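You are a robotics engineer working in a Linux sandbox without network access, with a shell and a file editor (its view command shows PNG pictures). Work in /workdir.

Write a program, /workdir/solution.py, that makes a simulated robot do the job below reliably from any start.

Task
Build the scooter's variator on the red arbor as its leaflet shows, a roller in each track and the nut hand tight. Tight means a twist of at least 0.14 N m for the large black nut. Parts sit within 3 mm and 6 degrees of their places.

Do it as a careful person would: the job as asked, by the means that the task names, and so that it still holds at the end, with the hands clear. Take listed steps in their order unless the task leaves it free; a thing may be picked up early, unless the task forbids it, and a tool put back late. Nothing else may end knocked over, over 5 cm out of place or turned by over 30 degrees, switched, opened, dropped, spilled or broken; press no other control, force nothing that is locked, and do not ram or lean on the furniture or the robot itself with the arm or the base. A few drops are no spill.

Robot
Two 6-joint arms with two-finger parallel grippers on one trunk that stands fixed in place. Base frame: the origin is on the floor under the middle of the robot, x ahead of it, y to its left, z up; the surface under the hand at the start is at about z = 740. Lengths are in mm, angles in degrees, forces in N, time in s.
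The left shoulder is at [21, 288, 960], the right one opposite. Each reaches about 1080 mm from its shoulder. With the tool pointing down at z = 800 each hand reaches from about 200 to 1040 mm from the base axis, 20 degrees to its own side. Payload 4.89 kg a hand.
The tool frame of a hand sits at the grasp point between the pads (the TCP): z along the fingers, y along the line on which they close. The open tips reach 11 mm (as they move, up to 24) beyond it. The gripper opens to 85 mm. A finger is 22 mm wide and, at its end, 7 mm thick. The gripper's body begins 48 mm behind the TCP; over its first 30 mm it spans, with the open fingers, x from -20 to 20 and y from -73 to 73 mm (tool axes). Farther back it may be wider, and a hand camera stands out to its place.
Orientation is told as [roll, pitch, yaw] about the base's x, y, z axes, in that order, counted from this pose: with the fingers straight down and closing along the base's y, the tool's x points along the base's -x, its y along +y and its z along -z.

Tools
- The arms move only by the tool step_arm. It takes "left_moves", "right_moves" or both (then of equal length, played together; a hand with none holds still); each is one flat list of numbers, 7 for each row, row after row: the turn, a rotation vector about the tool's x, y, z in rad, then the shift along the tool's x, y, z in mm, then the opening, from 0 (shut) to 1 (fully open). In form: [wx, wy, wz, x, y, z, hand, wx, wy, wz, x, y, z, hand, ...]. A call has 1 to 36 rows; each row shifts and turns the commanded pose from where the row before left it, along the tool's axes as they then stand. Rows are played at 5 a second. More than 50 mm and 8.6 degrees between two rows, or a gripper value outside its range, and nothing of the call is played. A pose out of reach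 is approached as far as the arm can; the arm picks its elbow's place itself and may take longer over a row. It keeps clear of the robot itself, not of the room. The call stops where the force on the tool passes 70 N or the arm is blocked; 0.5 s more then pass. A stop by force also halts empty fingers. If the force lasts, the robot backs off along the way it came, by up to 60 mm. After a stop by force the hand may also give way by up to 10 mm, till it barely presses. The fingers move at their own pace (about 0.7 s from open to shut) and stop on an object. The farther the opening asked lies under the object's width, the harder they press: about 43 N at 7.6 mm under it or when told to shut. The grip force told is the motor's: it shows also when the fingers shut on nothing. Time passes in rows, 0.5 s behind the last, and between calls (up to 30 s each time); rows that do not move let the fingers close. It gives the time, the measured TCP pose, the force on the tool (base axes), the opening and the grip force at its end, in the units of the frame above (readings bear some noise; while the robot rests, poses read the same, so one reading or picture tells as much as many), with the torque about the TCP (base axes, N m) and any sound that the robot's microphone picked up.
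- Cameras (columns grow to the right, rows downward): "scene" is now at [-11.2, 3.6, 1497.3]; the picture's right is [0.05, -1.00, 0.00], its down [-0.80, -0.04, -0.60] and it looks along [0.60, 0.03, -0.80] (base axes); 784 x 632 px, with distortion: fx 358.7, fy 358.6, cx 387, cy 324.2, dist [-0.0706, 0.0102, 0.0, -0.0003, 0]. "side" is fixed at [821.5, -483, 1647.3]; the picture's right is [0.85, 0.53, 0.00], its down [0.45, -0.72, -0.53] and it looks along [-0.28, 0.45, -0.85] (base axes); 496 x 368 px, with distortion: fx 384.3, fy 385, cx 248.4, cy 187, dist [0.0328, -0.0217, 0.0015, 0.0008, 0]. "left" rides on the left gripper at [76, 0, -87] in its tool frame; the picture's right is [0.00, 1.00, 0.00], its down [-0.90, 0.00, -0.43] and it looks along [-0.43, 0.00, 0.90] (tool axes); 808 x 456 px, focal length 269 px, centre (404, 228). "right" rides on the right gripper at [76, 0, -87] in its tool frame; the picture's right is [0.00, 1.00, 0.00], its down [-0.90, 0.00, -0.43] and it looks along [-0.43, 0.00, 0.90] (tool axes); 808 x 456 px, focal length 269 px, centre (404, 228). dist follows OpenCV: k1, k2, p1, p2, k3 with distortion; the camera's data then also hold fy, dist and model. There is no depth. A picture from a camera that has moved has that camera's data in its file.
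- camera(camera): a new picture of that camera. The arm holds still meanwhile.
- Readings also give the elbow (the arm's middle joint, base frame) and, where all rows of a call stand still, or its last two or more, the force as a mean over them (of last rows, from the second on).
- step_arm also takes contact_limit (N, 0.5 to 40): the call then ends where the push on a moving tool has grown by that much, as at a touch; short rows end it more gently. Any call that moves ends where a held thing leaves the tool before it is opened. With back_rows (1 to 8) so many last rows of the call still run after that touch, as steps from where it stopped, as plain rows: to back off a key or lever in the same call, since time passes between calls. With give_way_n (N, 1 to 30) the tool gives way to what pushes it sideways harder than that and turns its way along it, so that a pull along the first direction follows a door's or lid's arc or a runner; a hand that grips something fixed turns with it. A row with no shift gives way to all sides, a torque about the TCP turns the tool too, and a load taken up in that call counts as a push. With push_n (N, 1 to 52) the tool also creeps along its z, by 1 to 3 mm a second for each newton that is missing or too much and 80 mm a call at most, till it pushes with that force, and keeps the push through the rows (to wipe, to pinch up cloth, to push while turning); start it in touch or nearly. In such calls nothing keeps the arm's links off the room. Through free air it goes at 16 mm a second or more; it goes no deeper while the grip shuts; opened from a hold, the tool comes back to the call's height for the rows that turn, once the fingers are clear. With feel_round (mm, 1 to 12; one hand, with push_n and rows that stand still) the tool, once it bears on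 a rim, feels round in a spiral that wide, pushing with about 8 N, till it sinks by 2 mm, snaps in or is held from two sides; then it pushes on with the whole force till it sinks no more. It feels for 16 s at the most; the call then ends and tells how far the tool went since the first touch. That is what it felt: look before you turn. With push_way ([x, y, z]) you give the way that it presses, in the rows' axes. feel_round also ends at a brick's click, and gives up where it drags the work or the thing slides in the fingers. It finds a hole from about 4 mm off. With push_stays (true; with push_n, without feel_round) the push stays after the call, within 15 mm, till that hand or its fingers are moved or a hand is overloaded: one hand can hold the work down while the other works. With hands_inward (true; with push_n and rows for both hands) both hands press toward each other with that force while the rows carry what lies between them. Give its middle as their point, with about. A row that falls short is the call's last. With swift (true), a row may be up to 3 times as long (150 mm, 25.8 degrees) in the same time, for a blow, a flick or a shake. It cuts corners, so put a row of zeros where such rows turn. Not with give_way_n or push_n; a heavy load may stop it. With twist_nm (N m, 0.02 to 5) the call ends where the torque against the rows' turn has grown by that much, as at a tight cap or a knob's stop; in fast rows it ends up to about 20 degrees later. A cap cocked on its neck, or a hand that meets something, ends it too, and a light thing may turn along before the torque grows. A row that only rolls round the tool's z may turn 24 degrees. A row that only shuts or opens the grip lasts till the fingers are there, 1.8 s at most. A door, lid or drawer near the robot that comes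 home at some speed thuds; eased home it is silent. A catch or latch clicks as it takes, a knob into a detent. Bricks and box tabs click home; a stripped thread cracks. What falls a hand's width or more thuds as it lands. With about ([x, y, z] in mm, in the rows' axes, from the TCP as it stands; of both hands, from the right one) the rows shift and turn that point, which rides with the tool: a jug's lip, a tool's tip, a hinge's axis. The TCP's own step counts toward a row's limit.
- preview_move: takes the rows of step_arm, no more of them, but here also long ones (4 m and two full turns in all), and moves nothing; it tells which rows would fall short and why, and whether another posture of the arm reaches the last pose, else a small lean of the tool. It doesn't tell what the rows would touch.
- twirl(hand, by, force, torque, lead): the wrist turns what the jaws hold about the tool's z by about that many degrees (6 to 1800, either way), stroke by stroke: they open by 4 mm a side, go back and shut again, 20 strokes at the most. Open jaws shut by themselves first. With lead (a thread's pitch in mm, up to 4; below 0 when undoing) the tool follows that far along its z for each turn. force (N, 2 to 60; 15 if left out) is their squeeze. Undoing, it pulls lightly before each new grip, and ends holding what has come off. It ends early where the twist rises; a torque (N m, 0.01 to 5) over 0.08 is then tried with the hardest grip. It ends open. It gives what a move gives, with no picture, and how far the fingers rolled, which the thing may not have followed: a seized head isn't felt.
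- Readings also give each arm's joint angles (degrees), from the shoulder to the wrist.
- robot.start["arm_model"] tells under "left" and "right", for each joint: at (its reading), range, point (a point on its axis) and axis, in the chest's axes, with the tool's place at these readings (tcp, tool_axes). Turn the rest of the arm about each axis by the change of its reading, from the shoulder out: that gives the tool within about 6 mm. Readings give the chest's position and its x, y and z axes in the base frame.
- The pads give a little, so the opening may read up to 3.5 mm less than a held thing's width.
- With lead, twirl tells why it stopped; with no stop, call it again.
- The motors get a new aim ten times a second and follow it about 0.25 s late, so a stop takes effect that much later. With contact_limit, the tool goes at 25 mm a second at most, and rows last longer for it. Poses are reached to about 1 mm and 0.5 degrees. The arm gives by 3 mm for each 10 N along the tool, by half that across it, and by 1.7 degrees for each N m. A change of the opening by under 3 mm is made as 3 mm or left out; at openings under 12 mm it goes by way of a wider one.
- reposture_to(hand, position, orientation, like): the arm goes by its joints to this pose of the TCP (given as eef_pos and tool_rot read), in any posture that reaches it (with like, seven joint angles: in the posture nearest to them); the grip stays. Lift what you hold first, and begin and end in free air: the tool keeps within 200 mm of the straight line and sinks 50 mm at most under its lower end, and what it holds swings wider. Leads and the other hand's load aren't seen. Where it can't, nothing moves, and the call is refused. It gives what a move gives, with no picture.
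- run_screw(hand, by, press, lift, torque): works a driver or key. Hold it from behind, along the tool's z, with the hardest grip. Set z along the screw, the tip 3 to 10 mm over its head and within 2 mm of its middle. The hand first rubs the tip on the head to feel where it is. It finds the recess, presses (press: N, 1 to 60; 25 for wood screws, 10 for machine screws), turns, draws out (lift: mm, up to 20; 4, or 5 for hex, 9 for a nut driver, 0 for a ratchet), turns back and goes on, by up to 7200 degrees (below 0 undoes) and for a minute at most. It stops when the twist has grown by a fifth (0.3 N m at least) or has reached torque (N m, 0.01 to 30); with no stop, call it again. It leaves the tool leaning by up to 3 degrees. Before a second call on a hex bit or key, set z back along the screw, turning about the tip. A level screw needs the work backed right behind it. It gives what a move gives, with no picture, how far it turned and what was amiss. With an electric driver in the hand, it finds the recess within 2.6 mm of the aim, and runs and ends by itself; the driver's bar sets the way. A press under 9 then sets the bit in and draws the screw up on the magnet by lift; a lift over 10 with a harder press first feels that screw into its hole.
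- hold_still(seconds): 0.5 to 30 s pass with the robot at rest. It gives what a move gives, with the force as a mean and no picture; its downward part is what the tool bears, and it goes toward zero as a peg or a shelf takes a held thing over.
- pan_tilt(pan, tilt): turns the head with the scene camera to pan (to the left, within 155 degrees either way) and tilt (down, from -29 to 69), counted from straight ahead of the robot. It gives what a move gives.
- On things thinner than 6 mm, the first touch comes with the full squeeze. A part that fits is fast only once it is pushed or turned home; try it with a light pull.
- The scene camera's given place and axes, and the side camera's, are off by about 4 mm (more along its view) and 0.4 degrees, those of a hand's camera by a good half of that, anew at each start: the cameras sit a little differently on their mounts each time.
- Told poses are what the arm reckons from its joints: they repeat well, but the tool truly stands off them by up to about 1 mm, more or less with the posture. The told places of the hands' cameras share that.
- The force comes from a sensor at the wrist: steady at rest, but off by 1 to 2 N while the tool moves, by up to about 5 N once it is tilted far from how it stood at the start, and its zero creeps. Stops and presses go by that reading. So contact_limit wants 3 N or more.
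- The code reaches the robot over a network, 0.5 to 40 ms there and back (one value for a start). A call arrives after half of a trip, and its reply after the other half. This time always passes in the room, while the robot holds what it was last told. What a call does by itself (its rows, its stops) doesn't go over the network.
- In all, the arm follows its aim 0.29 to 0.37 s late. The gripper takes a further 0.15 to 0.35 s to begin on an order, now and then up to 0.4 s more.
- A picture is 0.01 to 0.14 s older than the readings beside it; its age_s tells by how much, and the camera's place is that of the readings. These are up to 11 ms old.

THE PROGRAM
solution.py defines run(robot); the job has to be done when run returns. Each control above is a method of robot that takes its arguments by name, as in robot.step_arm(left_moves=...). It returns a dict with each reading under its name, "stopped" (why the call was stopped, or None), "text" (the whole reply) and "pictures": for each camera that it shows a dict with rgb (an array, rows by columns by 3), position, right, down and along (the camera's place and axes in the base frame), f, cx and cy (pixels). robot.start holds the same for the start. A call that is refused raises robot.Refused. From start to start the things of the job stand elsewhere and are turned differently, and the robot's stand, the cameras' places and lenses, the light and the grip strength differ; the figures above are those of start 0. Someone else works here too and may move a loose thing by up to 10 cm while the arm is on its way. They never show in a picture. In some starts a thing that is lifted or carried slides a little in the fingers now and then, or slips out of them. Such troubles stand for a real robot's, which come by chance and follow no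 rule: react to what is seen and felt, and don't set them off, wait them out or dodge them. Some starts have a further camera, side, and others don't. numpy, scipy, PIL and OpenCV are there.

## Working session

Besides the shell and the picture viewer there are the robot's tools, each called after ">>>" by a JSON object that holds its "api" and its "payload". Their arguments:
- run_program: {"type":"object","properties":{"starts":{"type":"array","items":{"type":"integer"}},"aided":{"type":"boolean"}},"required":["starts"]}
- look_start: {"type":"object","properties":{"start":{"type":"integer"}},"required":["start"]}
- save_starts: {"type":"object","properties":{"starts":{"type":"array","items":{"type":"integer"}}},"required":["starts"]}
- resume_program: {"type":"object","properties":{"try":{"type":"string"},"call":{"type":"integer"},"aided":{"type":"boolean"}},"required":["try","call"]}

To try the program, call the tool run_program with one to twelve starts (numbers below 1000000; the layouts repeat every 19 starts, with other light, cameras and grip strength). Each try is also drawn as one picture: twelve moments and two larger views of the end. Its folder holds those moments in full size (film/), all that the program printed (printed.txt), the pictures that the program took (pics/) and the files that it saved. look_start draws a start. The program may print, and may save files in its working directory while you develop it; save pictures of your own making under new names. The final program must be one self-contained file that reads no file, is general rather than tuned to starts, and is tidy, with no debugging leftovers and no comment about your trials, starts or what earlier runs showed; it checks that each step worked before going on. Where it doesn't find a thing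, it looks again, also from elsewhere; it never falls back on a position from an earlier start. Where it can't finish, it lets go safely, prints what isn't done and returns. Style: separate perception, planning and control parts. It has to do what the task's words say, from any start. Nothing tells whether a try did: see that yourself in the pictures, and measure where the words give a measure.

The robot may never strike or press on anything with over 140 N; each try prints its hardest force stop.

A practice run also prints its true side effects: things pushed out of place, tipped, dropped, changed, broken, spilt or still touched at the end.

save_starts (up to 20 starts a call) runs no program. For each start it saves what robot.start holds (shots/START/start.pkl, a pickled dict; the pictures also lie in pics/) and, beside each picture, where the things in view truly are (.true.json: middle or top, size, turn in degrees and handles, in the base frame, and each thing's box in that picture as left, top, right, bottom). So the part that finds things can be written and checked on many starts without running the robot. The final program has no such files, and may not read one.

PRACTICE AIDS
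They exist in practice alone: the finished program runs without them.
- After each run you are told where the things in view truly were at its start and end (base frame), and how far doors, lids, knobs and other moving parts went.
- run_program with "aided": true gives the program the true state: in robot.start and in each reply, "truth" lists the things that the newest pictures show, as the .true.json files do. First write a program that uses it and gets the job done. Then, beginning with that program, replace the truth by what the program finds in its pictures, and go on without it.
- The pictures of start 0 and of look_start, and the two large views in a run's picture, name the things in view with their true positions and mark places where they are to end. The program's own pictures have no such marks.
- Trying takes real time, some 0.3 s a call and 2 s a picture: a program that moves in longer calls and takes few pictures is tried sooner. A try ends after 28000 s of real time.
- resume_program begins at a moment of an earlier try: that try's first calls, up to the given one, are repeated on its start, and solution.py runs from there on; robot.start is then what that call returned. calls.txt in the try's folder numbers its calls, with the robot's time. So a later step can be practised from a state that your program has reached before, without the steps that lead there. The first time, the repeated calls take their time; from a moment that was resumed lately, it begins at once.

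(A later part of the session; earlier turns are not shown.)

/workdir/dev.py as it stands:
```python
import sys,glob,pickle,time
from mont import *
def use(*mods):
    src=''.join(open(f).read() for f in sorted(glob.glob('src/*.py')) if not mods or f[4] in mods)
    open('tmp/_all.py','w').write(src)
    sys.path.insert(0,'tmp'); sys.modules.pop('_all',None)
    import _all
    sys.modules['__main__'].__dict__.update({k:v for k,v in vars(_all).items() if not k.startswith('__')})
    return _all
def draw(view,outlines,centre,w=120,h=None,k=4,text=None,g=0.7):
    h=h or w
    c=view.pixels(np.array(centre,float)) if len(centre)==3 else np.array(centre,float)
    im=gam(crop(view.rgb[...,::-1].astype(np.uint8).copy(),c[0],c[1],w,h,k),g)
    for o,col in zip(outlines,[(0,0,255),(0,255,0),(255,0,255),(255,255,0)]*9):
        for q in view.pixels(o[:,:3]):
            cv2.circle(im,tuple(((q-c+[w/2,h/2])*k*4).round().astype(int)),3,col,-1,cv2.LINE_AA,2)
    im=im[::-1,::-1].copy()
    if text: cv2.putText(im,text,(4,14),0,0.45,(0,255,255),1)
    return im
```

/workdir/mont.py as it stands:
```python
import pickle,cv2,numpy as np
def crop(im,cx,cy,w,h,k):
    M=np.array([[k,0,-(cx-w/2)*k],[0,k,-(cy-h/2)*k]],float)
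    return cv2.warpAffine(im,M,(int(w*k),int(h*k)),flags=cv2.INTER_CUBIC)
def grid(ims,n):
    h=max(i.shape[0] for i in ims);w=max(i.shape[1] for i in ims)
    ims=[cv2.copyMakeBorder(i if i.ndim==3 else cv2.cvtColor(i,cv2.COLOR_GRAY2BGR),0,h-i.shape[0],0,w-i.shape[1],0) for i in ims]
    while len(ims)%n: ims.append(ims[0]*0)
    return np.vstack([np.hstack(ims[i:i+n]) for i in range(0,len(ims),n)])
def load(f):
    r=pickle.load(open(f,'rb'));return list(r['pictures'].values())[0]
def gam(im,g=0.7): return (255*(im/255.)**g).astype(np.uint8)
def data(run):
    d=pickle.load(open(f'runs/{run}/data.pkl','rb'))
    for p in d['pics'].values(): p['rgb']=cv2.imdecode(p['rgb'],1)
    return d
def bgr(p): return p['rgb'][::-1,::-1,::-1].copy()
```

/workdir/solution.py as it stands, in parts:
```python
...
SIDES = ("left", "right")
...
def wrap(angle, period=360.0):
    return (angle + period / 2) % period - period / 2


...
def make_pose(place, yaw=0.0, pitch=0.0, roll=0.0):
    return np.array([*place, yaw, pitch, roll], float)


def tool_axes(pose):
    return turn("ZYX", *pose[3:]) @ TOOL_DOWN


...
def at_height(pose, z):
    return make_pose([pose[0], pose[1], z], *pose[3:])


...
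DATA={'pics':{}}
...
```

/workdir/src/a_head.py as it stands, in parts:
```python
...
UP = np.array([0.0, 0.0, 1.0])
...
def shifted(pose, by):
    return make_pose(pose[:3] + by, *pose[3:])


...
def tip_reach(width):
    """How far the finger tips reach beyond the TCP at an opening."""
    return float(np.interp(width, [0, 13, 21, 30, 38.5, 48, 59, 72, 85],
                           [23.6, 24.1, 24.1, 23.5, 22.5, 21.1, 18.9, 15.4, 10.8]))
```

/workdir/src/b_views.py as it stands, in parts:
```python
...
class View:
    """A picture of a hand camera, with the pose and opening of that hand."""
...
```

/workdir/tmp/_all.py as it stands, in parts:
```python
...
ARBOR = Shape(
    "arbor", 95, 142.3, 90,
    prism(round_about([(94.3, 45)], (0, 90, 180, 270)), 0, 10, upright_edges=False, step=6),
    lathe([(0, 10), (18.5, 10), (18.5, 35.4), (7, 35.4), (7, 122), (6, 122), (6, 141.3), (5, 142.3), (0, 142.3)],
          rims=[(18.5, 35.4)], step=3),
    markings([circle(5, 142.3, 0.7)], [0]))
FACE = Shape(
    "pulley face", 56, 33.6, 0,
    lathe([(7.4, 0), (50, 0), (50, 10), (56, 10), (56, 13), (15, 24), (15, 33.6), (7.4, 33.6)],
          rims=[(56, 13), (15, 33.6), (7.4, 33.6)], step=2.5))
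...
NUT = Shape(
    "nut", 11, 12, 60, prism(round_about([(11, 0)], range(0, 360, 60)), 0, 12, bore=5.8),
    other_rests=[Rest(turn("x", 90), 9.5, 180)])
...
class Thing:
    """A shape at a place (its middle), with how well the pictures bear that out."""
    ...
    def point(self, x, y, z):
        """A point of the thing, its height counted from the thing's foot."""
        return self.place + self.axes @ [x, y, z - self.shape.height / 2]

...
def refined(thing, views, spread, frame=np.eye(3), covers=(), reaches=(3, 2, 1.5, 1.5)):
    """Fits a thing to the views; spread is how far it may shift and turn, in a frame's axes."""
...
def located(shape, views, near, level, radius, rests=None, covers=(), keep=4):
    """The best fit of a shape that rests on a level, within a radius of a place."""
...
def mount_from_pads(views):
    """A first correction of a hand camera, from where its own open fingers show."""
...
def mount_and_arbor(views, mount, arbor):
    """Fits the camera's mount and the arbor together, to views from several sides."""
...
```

View /workdir/start0/pics/000_scene.png

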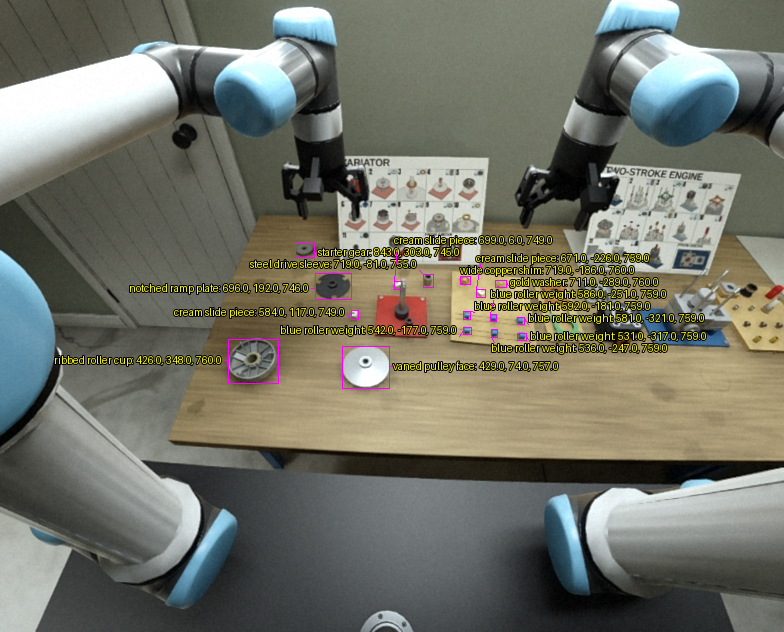

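```bash
cd /workdir && ls start0/pics shots/0 shots/0/pics runs runs/006_start1 tmp | head -150; cat shots/0/pics/*scene*.true.json | head -c 3500
```

```text
runs:
002_start0
003_start0
004_start0
005_start0
005_start14
005_start3
005_start8
006_start1
006_start13
006_start2
006_start5
006_start9

runs/006_start1:
calls.txt
data.pkl
film
film.png
pics
printed.txt
solution.py

shots/0:
pics
start.pkl

shots/0/pics:
000_left.json
000_left.png
000_left.true.json
000_right.json
000_right.png
000_right.true.json
000_scene.json
000_scene.png
000_scene.true.json
000_side.json
000_side.png
000_side.true.json

start0/pics:
000_left.json
000_left.png
000_right.json
000_right.png
000_scene.json
000_scene.png
000_side.json
000_side.png

tmp:
_all.py
a.png
b.png
ba.pkl
sc0.png
sc1.png
sc2.png
sc3.png
{"time_s": 0.0, "things": [{"name": "vaned pulley face", "centre": [429.0, 74.0, 757.0], "size": [112.0, 112.0, 34.0], "yaw": -81.0, "tilt": 0, "foot_top_z": [740.0, 774.0], "box": [342, 346, 389, 388]}, {"name": "ribbed roller cup", "centre": [426.0, 348.0, 760.0], "size": [112.0, 112.0, 40.0], "yaw": 135.0, "tilt": 0, "foot_top_z": [740.0, 780.0], "box": [228, 339, 278, 383]}, {"name": "notched ramp plate", "centre": [696.0, 192.0, 746.0], "size": [102.0, 100.0, 12.0], "yaw": 163.0, "tilt": 0, "foot_top_z": [740.0, 751.0], "box": [315, 273, 351, 299]}, {"name": "starter gear", "centre": [843.0, 303.0, 745.0], "size": [56.0, 56.0, 10.0], "yaw": 98.0, "tilt": 0, "foot_top_z": [740.0, 750.0], "box": [295, 243, 314, 257]}, {"name": "wide copper shim", "centre": [719.0, -186.0, 760.0], "size": [31.0, 31.0, 2.0], "yaw": -94.0, "tilt": 0, "foot_top_z": [759.0, 761.0], "box": [460, 276, 470, 284]}, {"name": "steel drive sleeve", "centre": [719.0, -81.0, 755.0], "size": [24.0, 24.0, 30.0], "yaw":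 23.0, "tilt": 0, "foot_top_z": [740.0, 770.0], "box": [423, 274, 433, 287]}, {"name": "gold washer", "centre": [711.0, -289.0, 760.0], "size": [27.0, 27.0, 3.0], "yaw": -94.0, "tilt": 0, "foot_top_z": [759.0, 762.0], "box": [495, 280, 506, 287]}, {"name": "blue roller weight", "centre": [542.0, -177.0, 759.0], "size": [18.0, 18.0, 14.0], "yaw": -4.0, "tilt": 90, "foot_top_z": [749.0, 769.0], "box": [463, 327, 471, 334]}, {"name": "blue roller weight", "centre": [536.0, -247.0, 759.0], "size": [18.0, 18.0, 14.0], "yaw": -4.0, "tilt": 90, "foot_top_z": [749.0, 769.0], "box": [491, 329, 497, 337]}, {"name": "blue roller weight", "centre": [531.0, -317.0, 759.0], "size": [18.0, 18.0, 14.0], "yaw": -4.0, "tilt": 90, "foot_top_z": [749.0, 769.0], "box": [517, 333, 526, 340]}, {"name": "blue roller weight", "centre": [592.0, -181.0, 759.0], "size": [18.0, 18.0, 14.0], "yaw": -4.0, "tilt": 90, "foot_top_z": [749.0, 769.0], "box": [463, 311, 470, 319]}, {"name": "blue roller weight", "centre": [586.0, -251.0, 759.0], "size": [18.0, 18.0, 14.0], "yaw": -4.0, "tilt": 90, "foot_top_z": [749.0, 769.0], "box": [490, 314, 496, 321]}, {"name": "blue roller weight", "centre": [581.0, -321.0, 759.0], "size": [18.0, 18.0, 14.0], "yaw": -4.0, "tilt": 90, "foot_top_z": [749.0, 769.0], "box": [517, 317, 524, 324]}, {"name": "cream slide piece", "centre": [584.0, 117.0, 749.0], "size": [14.0, 19.0, 18.0], "yaw": 85.0, "tilt": 0, "foot_top_z": [740.0, 757.0], "box": [351, 310, 358, 319]}, {"name": "cream slide piece", "centre": [671.0, -226.0, 759.0], "size": [14.0, 19.0, 18.0], "yaw": -50.0, "tilt": 0, "foot_top_z": [750.0, 767.0], "box": [476, 289, 485, 297]}, {"name": "cream slide piece", "centre": [699.0, 6.0, 749.0], "size": [14.0, 19.0, 18.0], "yaw": 27.0, "tilt": 0, "foot_top_z": [740.0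, 757.0], "box": [394, 281, 401, 289]}]}
```

```bash
cd /workdir && ls runs/002_start0 runs/002_start0/pics runs/003_start0 pics; cat t4.py | head -30; python3 -c "
import pickle
s=pickle.load(open('shots/0/start.pkl','rb'))
print([k for k in s]); print(s['arm_model'])"
```

```text
pics:

runs/002_start0:
calls.txt
film
film.png
pics
printed.txt
solution.py

runs/002_start0/pics:
000_left.json
000_left.png
000_right.json
000_right.png
000_scene.json
000_scene.png
000_side.json
000_side.png
005_left.json
005_left.png
007_left.json
007_left.png
009_left.json
009_left.png
011_left.json
011_left.png
014_left.json
014_left.png
016_left.json
016_left.png
018_left.json
018_left.png
021_left.json
021_left.png
023_left.json
023_left.png
025_left.json
025_left.png

runs/003_start0:
arbor_-30_-60.pkl
arbor_-30_0.pkl
arbor_0_0.pkl
arbor_25_0.pkl
calls.txt
cup_-30_-60.pkl
cup_-30_0.pkl
cup_0_0.pkl
cup_25_0.pkl
face_-15_0.pkl
face_-40_0.pkl
face_25_0.pkl
film
film.png
gear_-30_0.pkl
gear_0_0.pkl
gear_25_0.pkl
pics
plate_-30_0.pkl
plate_0_0.pkl
plate_25_0.pkl
printed.txt
roller_-30_0.pkl
roller_-30_60.pkl
roller_0_0.pkl
roller_25_0.pkl
shim_-30_0.pkl
shim_0_0.pkl
shim_25_0.pkl
slide_-30_0.pkl
slide_0_0.pkl
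slide_25_0.pkl
solution.py
washer_-30_0.pkl
washer_0_0.pkl
from dev import *
use('a','b')
exec(open('t3.py').read().split('BA=')[1].split('\n',1)[1].split('def arb')[0])
import os
def view(n,mount=np.zeros(6)):
    p=load('runs/003_start0/'+n+'.pkl');left=n.split('_')[0] not in ('roller','shim','washer')
    a=np.radians(25.46);N=np.c_[[0,1,0],[-np.cos(a),0,-np.sin(a)],[-np.sin(a),0,np.cos(a)]]
    T=np.c_[p['right'],p['down'],p['along']]@N.T
    e=Rotation.from_matrix(T@TOOL_DOWN).as_euler('ZYX',degrees=True)
    return View(p,make_pose(p['position']-T@([75.6,-0.8,-86.7] if left else [74.8,0.4,-87.1]),*e),85.1,mount)
def calib(ns):
    vs=[view(n) for n in ns]
    def f(q,v):
        v.remount(q);T=tool_axes(v.pose);return carried(pad(85.1,[.17,6.5,-3,.7,-11]),T,v.pose[:3])
    return fit_outlines(lambda p:[(v,lambda q,v=v:f(q,v)) for v in vs],np.zeros(6),[3,3,3,.05,.05,.05],(12,8,4,2,1.5))
ML=calib(['cup_0_0','cup_25_0','plate_0_0','slide_0_0']);MR=calib(['roller_0_0','washer_0_0','roller_25_0'])
print(ML.round(2),MR.round(2))
ims=[]
def fit(name,ns,model,p0,sp,M,w,show=(0,1,2),reaches=(3,2,1.5,1.5)):
    vs=[view(n,M) for n in ns]
    f=lambda q:carried(model(*q[3:]),turn('z',q[2]),[q[0],q[1],740])
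    p=fit_outlines(lambda p:[(v,f) for v in vs],p0,sp,reaches)
    print(name,p.round(2),[round(float(edge_support(v,f(p)).mean()),2) for v in vs])
    for i in show: ims.append(draw(vs[i],[f(p)],[p[0],p[1],755],w,w,390/w))
def lp(c,z,n): return np.vstack([ln([*a,z],[*b,z],n) for a,b in zip(c,np.roll(c,-1,0))])
def rep(o,angs): return np.vstack([carried(o,turn('z',a)) for a in angs])
if __name__=='__main__':
  fit('face',['face_25_0','face_-15_0','face_-40_0'],lambda a,b,c,d,e:np.vstack([ci(a,b,40),ci(c,b,30),ci(d,e,60)]),[429,74,0,15,34,7.6,56,13],[2,2,.01,1,1,1,1,4],ML,220,(1,),(6,4,2,1.5))
  def cup(ro,ri,zr,rb,zh,wi,wo,zw,r0,r1,zt):
    return np.vstack([ci(ro,zr,60),ci(ri,zr,60),ci(rb,zh,30),rep(np.vstack([ln([24,s*y,zw],[48,s*y,zw],8) for s in (-1,1) for y in (wi,wo)]),range(0,360,60)),rep(lp([[r0,-1],[r1,-1],[r1,1],[r0,1]],zt,3),(30,150,270))])
['stopped', 'text', 'clock', 'left_eef_pos', 'left_tool_rot', 'left_force', 'left_wrist_torque', 'left_grip_width', 'left_grip_force', 'left_joint angles', 'left_elbow', 'right_eef_pos', 'right_tool_rot', 'right_force', 'right_wrist_torque', 'right_grip_width', 'right_grip_force', 'right_joint angles', 'right_elbow', 'chest position', 'chest axes', 'head pan, tilt', 'pictures', 'arm_model']
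{'left': {'at': [16.59, 7.37, 0.0, 88.4, 95.77, 89.95, 16.58], 'range': [[-170.0, 170.0], [-95.0, 112.0], [0.0, 0.0], [2.0, 164.0], [-66.0, 273.0], [-170.0, 170.0], [-175.0, 175.0]], 'point': [[60.0, 420.0, 0.0], [20.6, 287.7, 0.0], [20.6, 287.7, 0.0], [110.3, 397.7, 421.5], [484.0, 286.4, 382.1], [447.8, 164.7, 382.1], [543.6, 136.1, 282.1]], 'axis': [[0.0, 0.0, -1.0], [0.2855, 0.9584, 0.0], [0.0, 0.0, 0.0], [0.2855, 0.9584, 0.0], [-0.2855, -0.9584, 0.0], [0.9584, -0.2855, 0.0], [0.0003, 0.0008, 1.0]], 'slides': [False, False, False, False, False, False, False], 'tcp': [543.6, 135.9, 140.0], 'tool_axes': [[-1.0, 0.0001, 0.0003], [0.0001, 1.0, -0.0008], [-0.0003, -0.0008, -1.0]]}, 'right': {'at': [4.29, -5.46, 0.0, 96.96, 91.52, 89.9, 4.31], 'range': [[-170.0, 170.0], [-95.0, 112.0], [0.0, 0.0], [2.0, 164.0], [-66.0, 273.0], [-170.0, 170.0], [-175.0, 175.0]], 'point': [[60.0, -420.0, 0.0], [49.7, -282.4, 0.0], [49.7, -282.4, 0.0], [19.2, -416.0, 423.1], [409.9, -386.7, 412.8], [400.4, -260.1, 412.8], [500.2, -252.4, 312.8]], 'axis': [[0.0, 0.0, 1.0], [-0.0748, 0.9972, 0.0], [0.0, 0.0, 0.0], [-0.0748, 0.9972, 0.0], [0.0748, -0.9972, 0.0], [-0.9972, -0.0748, -0.0003], [0.0001, 0.0017, -1.0]], 'slides': [False, False, False, False, False, False, False], 'tcp': [500.2, -252.2, 170.8], 'tool_axes': [[-1.0, 0.0004, -0.0001], [0.0004, 1.0, 0.0017], [0.0001, 0.0017, -1.0]]}}
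```

```bash
cd /workdir && python3 -c "
from mont import *
import glob
fs=sorted(glob.glob('runs/002_start0/pics/0[0-2]*_left.png'))[1:]
ims=[cv2.resize(cv2.imread(f)[::-1,::-1],None,fx=0.5,fy=0.5) for f in fs]
print(fs)
cv2.imwrite('tmp/a.png',grid(ims,3))
"
```

```text
['runs/002_start0/pics/005_left.png', 'runs/002_start0/pics/007_left.png', 'runs/002_start0/pics/009_left.png', 'runs/002_start0/pics/011_left.png', 'runs/002_start0/pics/014_left.png', 'runs/002_start0/pics/016_left.png', 'runs/002_start0/pics/018_left.png', 'runs/002_start0/pics/021_left.png', 'runs/002_start0/pics/023_left.png', 'runs/002_start0/pics/025_left.png']
```

View /workdir/tmp/a.png

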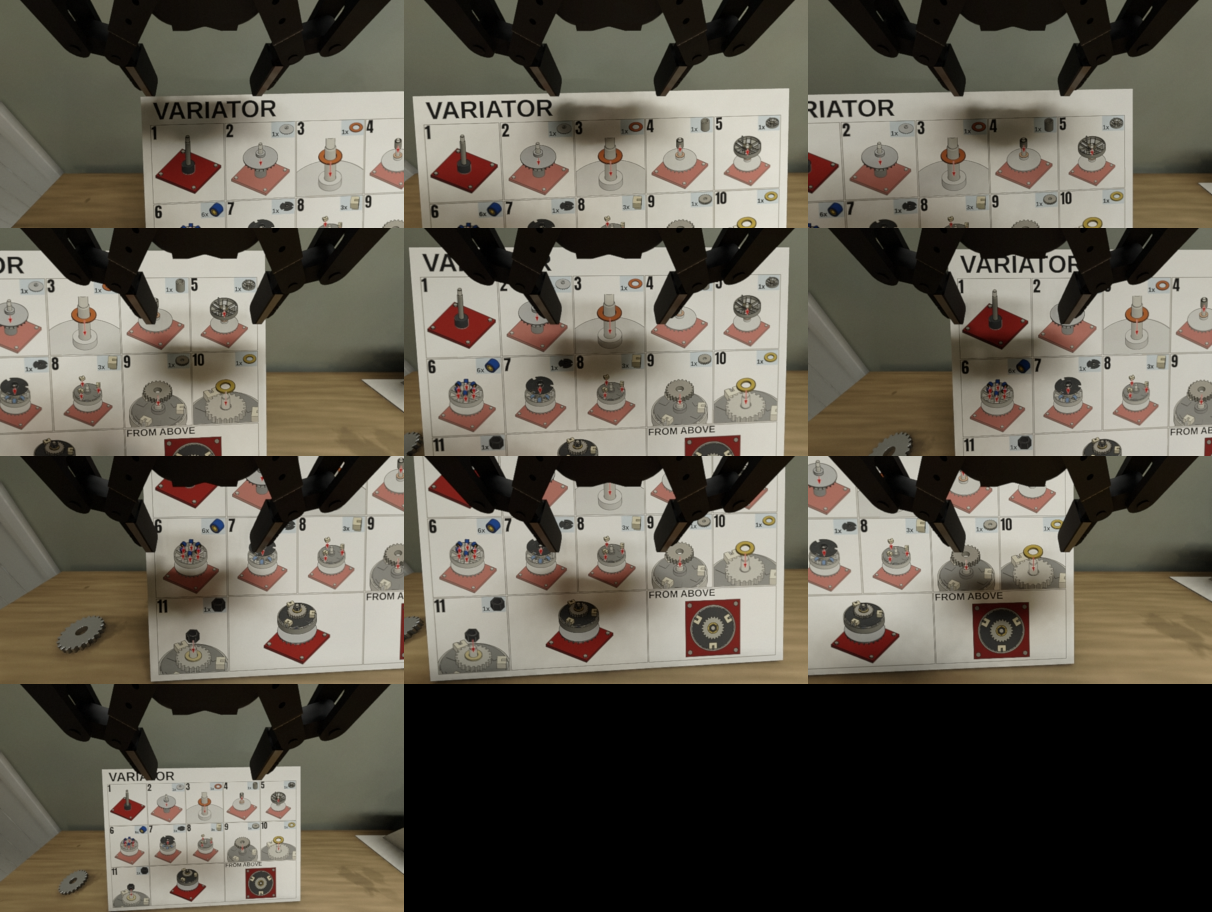

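```bash
cd /workdir && python3 -c "
from mont import *
def L(n): return cv2.imread('runs/002_start0/pics/%03d_left.png'%n)[::-1,::-1].copy()
a=L(21);b=L(23);c=L(18)
ims=[crop(a,410,210,130,130,3.2),crop(b,315,215,130,130,3.2),crop(b,445,215,130,130,3.2),crop(b,385,350,130,130,3.2),crop(b,120,345,130,130,3.2),crop(c,388,385,130,130,3.2)]
cv2.imwrite('tmp/a.png',gam(grid(ims,3),0.7))
ims=[]
for n in ['cup_-30_0','cup_0_0','plate_-30_0','slide_-30_0','arbor_-30_0','face_-40_0']:
    p=load('runs/003_start0/'+n+'.pkl'); ims.append(gam(crop(bgr(p),404,300,400,300,1.05),0.7))
cv2.imwrite('tmp/b.png',grid(ims,3))
"
```

```text
(no output)
```

View /workdir/tmp/a.png

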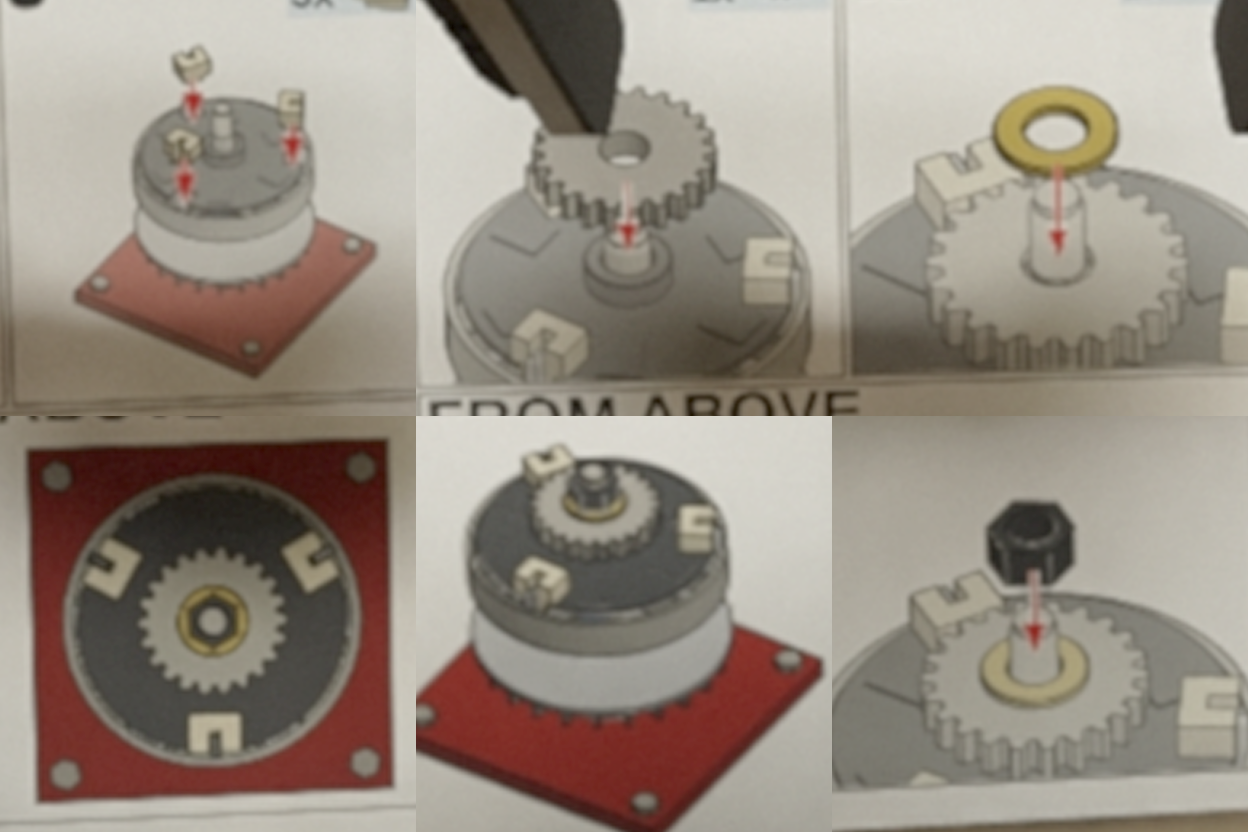

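View /workdir/tmp/b.png

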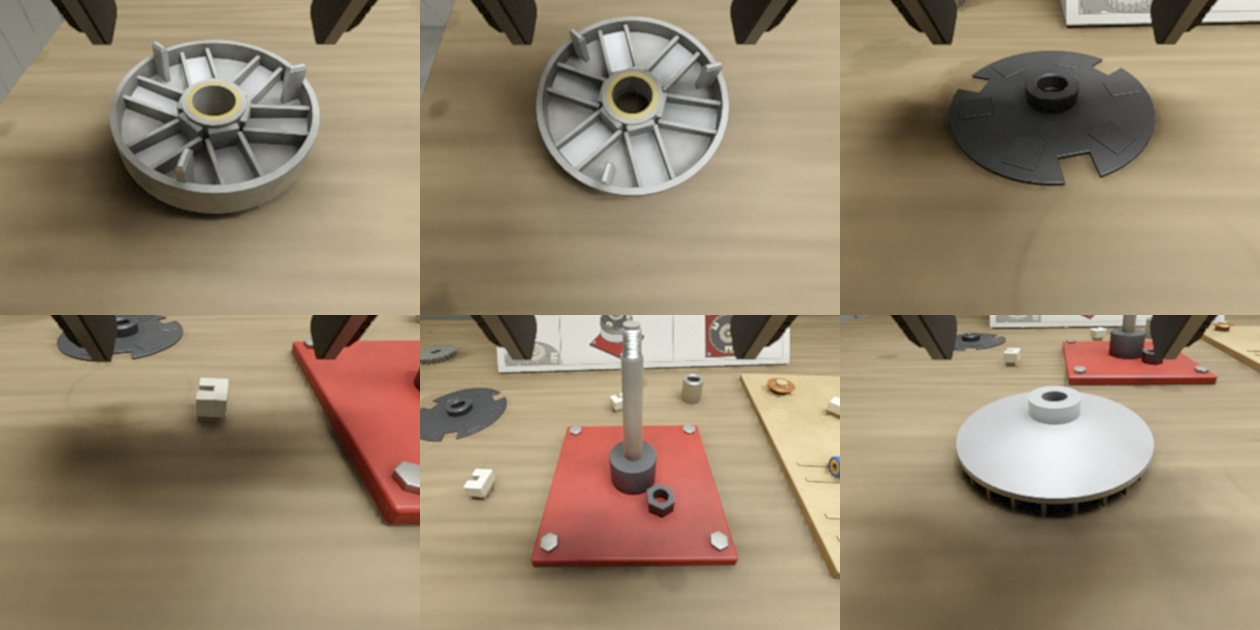

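```bash
cd /workdir && cat > exp2.py <<'EOF'

import pickle, os
STATE={}
class Hand:
    def __init__(s,robot,side,aim=None,mount=np.zeros(6),opening=None):
        s.robot=robot;s.side=side;s.reply=robot.start;s.opening=opening if opening is not None else s.read('grip_width')
        s.aim=make_pose(s.read('eef_pos'),*s.read('tool_rot')[::-1]) if aim is None else aim
        s.mount=mount
    def read(s,k): return s.reply[s.side+'_'+k]
    @property
    def width(s): return s.read('grip_width')
    @property
    def pose(s):
        r,p,y=s.read('tool_rot')
        return make_pose(s.read('eef_pos'),s.aim[3]+wrap(y-s.aim[3]),p,r)
    def move(s,goal,mm=45,deg=8,opening=None,**kw):
        if opening is not None: s.opening=opening
        d=goal-s.aim
        n=int(max(1,np.ceil(np.linalg.norm(d[:3])/mm),np.ceil(np.abs(d[3:]).sum()/deg)))
        way=[s.aim+d*i/n for i in range(n+1)]
        for k in range(0,n,36):
            rows=[]
            for a,b in zip(way[k:k+36],way[k+1:k+37]):
                A=tool_axes(a)
                rows+=[*Rotation.from_matrix(A.T@tool_axes(b)).as_rotvec(),*(A.T@(b-a)[:3]),min(1,s.opening/85)]
            s.reply=s.robot.step_arm(**{s.side+'_moves':[float(v) for v in rows]},**kw);COUNT[0]+=1
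            if s.reply['stopped']:
                t=np.clip((s.pose-way[0])@d/max(d@d,1e-9),0,1); s.aim=way[0]+t*d; break
            s.aim=b
        if not s.reply['stopped'] and not kw:
            e=s.pose-s.aim;lim=np.array([.9,.9,.9,.45,.45,.45]);s.aim=s.aim+e-np.clip(e,-lim,lim)
        return s.reply['stopped']
    def rest(s,n=1,opening=None,**kw):
        if opening is not None: s.opening=opening
        s.reply=s.robot.step_arm(**{s.side+'_moves':[0,0,0,0,0,0,float(min(1,s.opening/85))]*n},**kw);COUNT[0]+=1
    def log(s,*a): print('#%d'%COUNT[0],*a,s.side[0],s.pose.round(1).tolist(),'F',s.read('force'),'T',s.read('wrist_torque'),'w',s.read('grip_width'),s.read('grip_force'),(s.reply['stopped'] or '')[:90])
    def look(s,name=None):
        s.rest()
        r=s.robot.camera(camera=s.side);COUNT[0]+=1
        p=dict(r['pictures'][s.side]);p['pose']=s.pose;p['width']=s.width;p['side']=s.side;p['mount']=s.mount
        TRUTH[:]=r.get('truth',[])
        if name:
            q=dict(p);q['rgb']=cv2.imencode('.png',p['rgb'])[1];q['truth']=list(TRUTH);DATA['pics'][name]=q
        return View(p,s.pose,s.width,s.mount)
    def up(s,z=960,**kw): s.move(at_height(s.aim,max(z,s.aim[2])),**kw)
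    def go(s,goal,z=960,**kw):
        s.up(z); s.move(at_height(goal,max(z,goal[2])),**kw); s.move(goal)
COUNT=[0];TRUTH=[];DATA={'pics':{}}
def save(): pickle.dump(DATA,open('data.pkl','wb'))
def keep(name,hands,**k):
    st=dict(STATE);st.update(k);st['hands']={h.side:(h.aim,h.mount,h.opening) for h in hands};st['count']=COUNT[0]
    pickle.dump(st,open('state_%s.pkl'%name,'wb'));print('KEPT',name,'at call',COUNT[0])
def restore(robot,f):
    STATE.update(pickle.load(open('/workdir/runs/'+f,'rb')));COUNT[0]=STATE['count']
    return [Hand(robot,s,*STATE['hands'][s]) for s in SIDES]
def tr(name,src=None): return [t for t in (src or TRUTH) if name in t['name']]
def trs(name): return [(t['centre'],t['yaw'],t['tilt'],t['foot_top_z']) for t in tr(name)]
def say(n,t): print(n,'foot',t.point(0,0,0).round(2).tolist(),'yaw %.1f tilt %.1f sup %.2f'%(t.yaw,t.tilt,t.support))
def rough_arbor(robot):
    c=robot.start['pictures']['scene'];im=c['rgb'].astype(float)+8
    m=((im[...,0]/im[...,1]>1.9)&(im[...,0]>50)).astype(np.uint8)
    m=cv2.morphologyEx(m,cv2.MORPH_CLOSE,np.ones((5,5)))
    n,lab,st,ce=cv2.connectedComponentsWithStats(m)
    k=1+np.argmax(st[1:,4]); ys,xs=np.nonzero(lab==k)
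    K=np.array([[c['f'],0,c['cx']],[0,c.get('fy',c['f']),c['cy']],[0,0,1]])
    n=cv2.undistortPoints(np.c_[xs,ys].astype(float).reshape(-1,1,2),K,np.array(c['dist'],float)).reshape(-1,2)
    r=n[:,:1]*c['right']+n[:,1:]*c['down']+c['along']
    P=(c['position']+r*((750-c['position'][2])/r[:,2:]))[:,:2].astype(np.float32)
    return np.array(cv2.minAreaRect(P)[0])
def park(H): H.up(1000);H.move(make_pose([430,520 if H.side=='left' else -520,1100]))
def calibrate(H,arb):
    vs=[]
    for yaw in (0,-120,110):
        H.move(make_pose([*arb,905],yaw)) if vs else H.go(make_pose([*arb,905],yaw))
        vs.append(H.look('arbor_%s_%d'%(H.side,yaw)))
    m=mount_from_pads(vs)
    a=located(ARBOR,vs[:1],arb,740,16)
    H.mount,a=mount_and_arbor(vs,m,a);say('arbor',a);print(H.mount.round(2))
    return a
def find(H,shape,near,level,z,yaw=0,name=None,rests=None,r=5):
    vs=[]
    for i,dy in enumerate((60,0)):
        (H.move if vs else H.go)(make_pose([near[0],near[1],z],yaw+dy));vs.append(H.look(name and name+str(i)))
    t=located(shape,vs,near,level,r,rests);say(shape.name,t);return t
def place(t): return (t.place,t.axes)
EOF
cat > mk.sh <<'EOF'
#!/bin/bash
# usage: mk.sh "abc" file...  -> solution.py
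m=$1; shift
cat $(ls src/[$m]_*.py) "$@" > solution.py
EOF
chmod +x mk.sh
cat > e1.py <<'EOF'
def run(robot):
    L,R=[Hand(robot,s) for s in SIDES]
    STATE['truth']=robot.start['truth']
    arb=rough_arbor(robot)
    park(L)
    aR=calibrate(R,arb);park(R)
    aL=calibrate(L,arb)
    STATE['arbor']={'left':place(aL),'right':place(aR)}
    keep('cal',[L,R])
    c=aL.point(0,0,0)
    # palm
    L.move(make_pose([c[0],c[1],900]),opening=30)
    L.move(make_pose([c[0],c[1],860]))
    L.move(make_pose([c[0],c[1],810]),mm=2,contact_limit=4);L.log('palm')
    L.up(930)
    L.move(make_pose([c[0]-20,c[1]-20,900]),opening=85)
    v=L.look('nut')
    n=located(NUT,[v],c+[-25,-20,0],750,25,NUT.rests[:1]);say('nut',n)
    STATE['nut']=place(n)
    keep('nut',[L,R])
    save()
EOF
./mk.sh abc exp2.py e1.py
```

```text
(no output)
```

>>> {"api": "run_program", "payload": {"starts": [0], "aided": true}}

```text
start 0: the program ran to its end; ended at 58 s after 33 calls; force stops 0; side effects: none; picture: runs/007_start0/film.png
truly, at the start (base frame, mm): vaned pulley face middle [429.0, 74.0, 757.0], turned -81.0 degrees; ribbed roller cup middle [426.0, 348.0, 760.0], turned 135.0 degrees; notched ramp plate middle [696.0, 192.0, 746.0], turned 163.0 degrees; starter gear middle [843.0, 303.0, 745.0], turned 98.0 degrees; wide copper shim middle [719.0, -186.0, 760.0], turned -94.0 degrees; steel drive sleeve middle [719.0, -81.0, 755.0], turned 23.0 degrees; gold washer middle [711.0, -289.0, 760.0], turned -94.0 degrees; blue roller weight middle [542.0, -177.0, 759.0], turned -4.0 degrees; blue roller weight middle [536.0, -247.0, 759.0], turned -4.0 degrees; blue roller weight middle [531.0, -317.0, 759.0], turned -4.0 degrees; blue roller weight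 middle [592.0, -181.0, 759.0], turned -4.0 degrees; blue roller weight middle [586.0, -251.0, 759.0], turned -4.0 degrees; blue roller weight middle [581.0, -321.0, 759.0], turned -4.0 degrees; cream slide piece middle [584.0, 117.0, 749.0], turned 85.0 degrees; cream slide piece middle [671.0, -226.0, 759.0], turned -50.0 degrees; cream slide piece middle [699.0, 6.0, 749.0], turned 27.0 degrees
truly, at the end (base frame, mm): vaned pulley face middle [429.0, 74.0, 757.0], turned -81.0 degrees; ribbed roller cup middle [426.0, 348.0, 760.0], turned 135.0 degrees; notched ramp plate middle [696.0, 192.0, 746.0], turned 163.0 degrees; starter gear middle [843.0, 303.0, 745.0], turned 98.0 degrees; wide copper shim middle [719.0, -186.0, 760.0], turned -94.0 degrees; steel drive sleeve middle [719.0, -81.0, 755.0], turned 23.0 degrees; gold washer middle [711.0, -289.0, 760.0], turned -94.0 degrees; blue roller weight middle [542.0, -177.0, 759.0], turned -4.0 degrees; blue roller weight middle [536.0, -247.0, 759.0], turned -4.0 degrees; blue roller weight middle [531.0, -317.0, 759.0], turned -4.0 degrees; blue roller weight middle [592.0, -181.0, 759.0], turned -4.0 degrees; blue roller weight middle [586.0, -251.0, 759.0], turned -4.0 degrees; blue roller weight middle [581.0, -321.0, 759.0], turned -4.0 degrees; cream slide piece middle [584.0, 117.0, 749.0], turned 85.0 degrees; cream slide piece middle [671.0, -226.0, 759.0], turned -50.0 degrees; cream slide piece middle [699.0, 6.0, 749.0], turned 27.0 degrees
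arbor foot [591.24, -7.39, 739.72] yaw 0.2 tilt 0.4 sup 0.69
[-0.16 -3.53 -0.36 -0.31 -0.09 -0.24]
arbor foot [591.27, -8.71, 740.1] yaw 0.2 tilt 0.3 sup 0.78
[ 1.72  2.78 -0.65 -0.01  0.27 -0.02]
KEPT cal at call 26
#29 palm l [592.1, -8.5, 834.6, 0.0, -0.1, 0.0] F [0.1, 0.2, 0.3] T [-0.02, 0.0, 0.03] w 30.0 0.1 stopped in row 15 (left hand): the force on the tool changed by as much as was asked; the 
nut foot [562.97, -28.56, 750.05] yaw 2.5 tilt 0.0 sup 0.73
KEPT nut at call 33
```

```bash
cd /workdir && cat >> exp2.py <<'EOF'
def tips_at(point,width,yaw,pitch=0):
    p=make_pose(point,yaw,pitch);return shifted(p,-tool_axes(p)[:,2]*tip_reach(width))
def back(p,d): return shifted(p,-tool_axes(p)[:,2]*d)
def pick(H,t,point,width,yaw,pitch=0,slack=14,squeeze=8,name=None,lift=60):
    g=tips_at(point,width,yaw,pitch)
    H.go(back(g,50),opening=width+slack);H.move(back(g,10));H.move(g,mm=3,contact_limit=5);H.log('down')
    H.rest(3,max(0,width-squeeze));H.log('shut')
    p=H.pose;T=tool_axes(p);rel=(T.T@(t.place-p[:3]),T.T@t.axes)
    H.move(back(H.aim,lift),mm=20);H.rest(2);H.log('lifted')
    v=H.look(name)
    T=tool_axes(v.pose);h=Thing(t.shape,v.pose[:3]+T@rel[0],T@rel[1])
    h=refined(h,[v],[1.5,1,.5,1,2,3],T)
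    rel2=(T.T@(h.place-v.pose[:3]),T.T@h.axes)
    print('held',rel[0].round(2),rel2[0].round(2),'axis',rel2[1][:,2].round(3),'sup %.2f'%h.support,trs(t.shape.name.split()[-1])[:1])
    return rel,rel2
def pose_for(rel,target,yaw,pitch=0):
    p=make_pose(target,yaw,pitch);return shifted(p,-tool_axes(p)@rel[0])
EOF
cat > e1.py <<'EOF'
def run(robot):
    L,R=restore(robot,'007_start0/state_nut.pkl')
    aL=Thing(ARBOR,*STATE['arbor']['left']);c=aL.point(0,0,0)
    n=Thing(NUT,*STATE['nut'])
    rel,_=pick(L,n,n.point(0,0,5),19,62.5,-20,name='nut_held')
    g=pose_for(rel,[450,-80,746],62.5,-20)
    L.go(shifted(g,8*UP),z=900);L.move(shifted(g,-3*UP),mm=2,contact_limit=4);L.log('put')
    L.rest(3,35);L.up(900)
    f=find(L,FACE,[429,74],740,860,name='face')
    rel,rel2=pick(L,f,f.point(0,0,25.5),30,0,name='face_held',lift=100)
    STATE['rel']=rel,rel2
    g=pose_for(rel2,[c[0],c[1],882.3+16.8+8],0)
    L.go(g,z=980);L.look('face_over');keep('face',[L,R])
    for z in range(5,110,5):
        L.move(shifted(g,-z*UP),mm=2.5,contact_limit=5);L.log('ins')
        if L.reply['stopped']: break
    L.look('face_in');print(trs('face'))
    save()
EOF
./mk.sh abc exp2.py e1.py
```

```text
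(no output)
```

>>> {"api": "resume_program", "payload": {"try": "007_start0", "call": 33, "aided": true}}

```text
start 0: the program ran to its end; ended at 127 s after 62 calls; force stops 0; side effects: va fan is still touched; picture: runs/008_start0/film.png
truly, at the start (base frame, mm): vaned pulley face middle [429.0, 74.0, 757.0], turned -81.0 degrees; ribbed roller cup middle [426.0, 348.0, 760.0], turned 135.0 degrees; notched ramp plate middle [696.0, 192.0, 746.0], turned 163.0 degrees; starter gear middle [843.0, 303.0, 745.0], turned 98.0 degrees; wide copper shim middle [719.0, -186.0, 760.0], turned -94.0 degrees; steel drive sleeve middle [719.0, -81.0, 755.0], turned 23.0 degrees; gold washer middle [711.0, -289.0, 760.0], turned -94.0 degrees; blue roller weight middle [542.0, -177.0, 759.0], turned -4.0 degrees; blue roller weight middle [536.0, -247.0, 759.0], turned -4.0 degrees; blue roller weight middle [531.0, -317.0, 759.0], turned -4.0 degrees; blue roller weight middle [592.0, -181.0, 759.0], turned -4.0 degrees; blue roller weight middle [586.0, -251.0, 759.0], turned -4.0 degrees; blue roller weight middle [581.0, -321.0, 759.0], turned -4.0 degrees; cream slide piece middle [584.0, 117.0, 749.0], turned 85.0 degrees; cream slide piece middle [671.0, -226.0, 759.0], turned -50.0 degrees; cream slide piece middle [699.0, 6.0, 749.0], turned 27.0 degrees
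truly, at the end (base frame, mm): vaned pulley face middle [592.0, -8.0, 803.0], turned -68.0 degrees; ribbed roller cup middle [426.0, 348.0, 760.0], turned 135.0 degrees; notched ramp plate middle [696.0, 192.0, 746.0], turned 163.0 degrees; starter gear middle [843.0, 303.0, 745.0], turned 98.0 degrees; wide copper shim middle [719.0, -186.0, 760.0], turned -94.0 degrees; steel drive sleeve middle [719.0, -81.0, 755.0], turned 23.0 degrees; gold washer middle [711.0, -289.0, 760.0], turned -94.0 degrees; blue roller weight middle [542.0, -177.0, 759.0], turned -4.0 degrees; blue roller weight middle [536.0, -247.0, 759.0], turned -4.0 degrees; blue roller weight middle [531.0, -317.0, 759.0], turned -4.0 degrees; blue roller weight middle [592.0, -181.0, 759.0], turned -4.0 degrees; blue roller weight middle [586.0, -251.0, 759.0], turned -4.0 degrees; blue roller weight middle [581.0, -321.0, 759.0], turned -4.0 degrees; cream slide piece middle [584.0, 117.0, 749.0], turned 85.0 degrees; cream slide piece middle [671.0, -226.0, 759.0], turned -50.0 degrees; cream slide piece middle [699.0, 6.0, 749.0], turned 27.0 degrees
] T [-0.24, -0.02, -0.15] w 28.9 36.6 
#65 lifted l [428.9, 73.6, 888.5, 0.1, -0.1, 0.2] F [-0.1, 0.8, -1.8] T [-0.11, -0.01, 0.01] w 28.9 37.3 
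held [ 1.34  0.36 35.73] [ 0.85 -0.25 36.1 ] axis [-0.002  0.005 -1.   ] sup 0.85 [([428.0, 74.0, 853.0], -68.0, 0, [836.0, 870.0])]
KEPT face at call 72
#73 ins l [592.3, -8.5, 938.2, 0.1, -0.1, 0.2] F [-0.8, 0.2, -2.2] T [-0.02, -0.11, 0.03] w 28.9 37.1 
#74 ins l [592.5, -8.4, 933.2, 0.1, -0.1, 0.2] F [0.2, 0.2, -1.7] T [-0.03, 0.04, 0.01] w 28.9 36.9 
#75 ins l [592.5, -8.3, 928.0, 0.1, -0.1, 0.2] F [-0.3, 0.7, -0.9] T [-0.08, -0.04, 0.03] w 28.9 36.6 
#76 ins l [592.3, -8.5, 923.2, 0.1, -0.1, 0.2] F [-0.3, 0.8, -1.5] T [-0.12, -0.05, 0.03] w 28.9 36.9 
#77 ins l [592.6, -8.3, 918.5, 0.1, -0.1, 0.2] F [-0.3, 0.6, -1.4] T [-0.08, -0.04, 0.03] w 28.9 36.9 
#78 ins l [592.6, -8.6, 912.9, 0.1, -0.1, 0.2] F [-0.5, 0.1, -1.7] T [-0.01, -0.08, 0.02] w 28.9 37.0 
#79 ins l [592.6, -8.5, 908.8, 0.1, -0.1, 0.2] F [0.2, 0.8, -1.1] T [-0.11, 0.03, 0.02] w 28.9 37.0 
#80 ins l [592.8, -8.6, 903.2, 0.1, -0.1, 0.2] F [0.2, 0.4, -1.2] T [-0.05, 0.03, 0.03] w 28.9 36.8 
#81 ins l [592.6, -8.5, 898.4, 0.1, -0.1, 0.2] F [-0.8, 0.5, -1.1] T [-0.06, -0.1, 0.02] w 28.9 37.0 
#82 ins l [592.6, -8.5, 893.4, 0.1, -0.1, 0.2] F [-1.2, 1.4, -1.6] T [-0.17, -0.11, 0.01] w 28.9 36.7 
#83 ins l [592.6, -8.5, 888.2, 0.1, -0.1, 0.2] F [-0.3, 0.8, -1.3] T [-0.11, -0.03, 0.02] w 28.9 37.0 
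#84 ins l [592.6, -8.5, 883.3, 0.1, -0.1, 0.2] F [-1.3, 0.3, -0.7] T [-0.02, -0.11, 0.02] w 28.9 37.1 
#85 ins l [592.6, -8.5, 878.5, 0.1, -0.1, 0.2] F [-1.0, 1.0, -1.1] T [-0.13, -0.1, 0.02] w 28.9 37.0 
#86 ins l [592.6, -8.3, 873.5, 0.1, -0.1, 0.2] F [0.4, 0.5, -1.3] T [-0.07, 0.05, 0.01] w 28.9 37.6 
#87 ins l [592.5, -8.3, 868.4, 0.1, -0.1, 0.2] F [-0.6, 0.6, -1.0] T [-0.08, -0.07, 0.02] w 28.9 36.7 
#88 ins l [592.5, -8.4, 863.5, 0.1, -0.1, 0.2] F [-0.2, -0.3, -1.5] T [0.04, -0.01, 0.02] w 28.9 36.8 
#89 ins l [592.4, -8.6, 858.6, 0.1, -0.1, 0.2] F [-0.3, 0.7, -1.3] T [-0.09, -0.05, 0.02] w 28.9 37.0 
#90 ins l [592.5, -8.4, 853.6, 0.1, -0.1, 0.2] F [0.0, 0.5, -1.5] T [-0.07, 0.01, 0.03] w 28.9 36.4 
#91 ins l [592.5, -8.5, 848.4, 0.1, -0.1, 0.2] F [-0.1, -0.2, -1.1] T [0.03, 0.02, 0.02] w 28.9 36.7 
#92 ins l [592.5, -8.4, 843.2, 0.1, -0.1, 0.2] F [-0.2, 0.5, -1.7] T [-0.07, -0.01, 0.02] w 28.9 36.5 
#93 ins l [592.4, -8.4, 838.1, 0.1, -0.1, 0.2] F [-0.4, -0.2, -1.6] T [0.04, -0.05, 0.02] w 28.9 37.0 
[([592.0, -8.0, 803.0], -68.0, 0, [785.0, 820.0])]
```

```bash
cd /workdir && head -12 runs/008_start0/printed.txt; tail -3 runs/008_start0/calls.txt; cat > show.py <<'EOF'
import sys
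from mont import *
d=data(sys.argv[1]); names=sys.argv[2].split(',') if len(sys.argv)>2 and sys.argv[2]!='all' else list(d['pics'])
w,h,k,cy=[float(x) for x in (sys.argv[3] if len(sys.argv)>3 else '320,280,1.3,250').split(',')]
ims=[]
for n in names:
    im=gam(crop(bgr(d['pics'][n]),404,cy,w,h,k),0.7);cv2.putText(im,n,(4,14),0,0.5,(0,255,255),1);ims.append(im)
cv2.imwrite('tmp/a.png',grid(ims,max(1,int(1300//(w*k)))))
EOF
python3 show.py 008_start0 all 320,300,1.3,240
```

```text
#38 down l [559.7, -35.1, 777.6, 62.2, -20.0, 0.1] F [-2.5, -0.7, -1.4] T [0.17, -0.35, -0.07] w 33.7 0.1 
#39 shut l [559.7, -35.1, 777.6, 62.2, -20.0, 0.1] F [-2.4, 0.1, -1.2] T [0.06, -0.32, -0.09] w 18.9 32.7 
#41 lifted l [550.1, -53.2, 834.4, 62.2, -20.0, 0.1] F [-1.9, -0.3, -1.5] T [0.12, -0.25, -0.08] w 18.9 32.5 
held [ 0.5   0.13 22.75] [ 0.4  -0.04 22.84] axis [-0.344 -0.001 -0.939] sup 0.64 []
#47 put l [447.5, -85.9, 767.5, 62.2, -20.0, 0.1] F [-1.9, 0.0, -0.2] T [0.05, -0.25, -0.07] w 18.9 32.6 stopped in row 6 (left hand): the force on the tool changed by as much as was asked; the c
pulley face foot [428.47, 73.47, 739.36] yaw -1.1 tilt 0.1 sup 0.84
#62 down l [429.2, 73.3, 788.8, 0.0, -0.2, -0.2] F [-0.2, -0.3, 0.3] T [0.04, -0.02, 0.02] w 44.0 0.0 
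#63 shut l [429.7, 73.2, 791.9, -0.1, -0.2, -0.1] F [0.3, -0.6, 9.5] T [-0.24, -0.02, -0.15] w 28.9 36.6 
#65 lifted l [428.9, 73.6, 888.5, 0.1, -0.1, 0.2] F [-0.1, 0.8, -1.8] T [-0.11, -0.01, 0.01] w 28.9 37.3 
held [ 1.34  0.36 35.73] [ 0.85 -0.25 36.1 ] axis [-0.002  0.005 -1.   ] sup 0.85 [([428.0, 74.0, 853.0], -68.0, 0, [836.0, 870.0])]
KEPT face at call 72
#73 ins l [592.3, -8.5, 938.2, 0.1, -0.1, 0.2] F [-0.8, 0.2, -2.2] T [-0.02, -0.11, 0.03] w 28.9 37.1 
93 126.6 s step_arm
94 127.4 s step_arm
95 127.4 s camera
```

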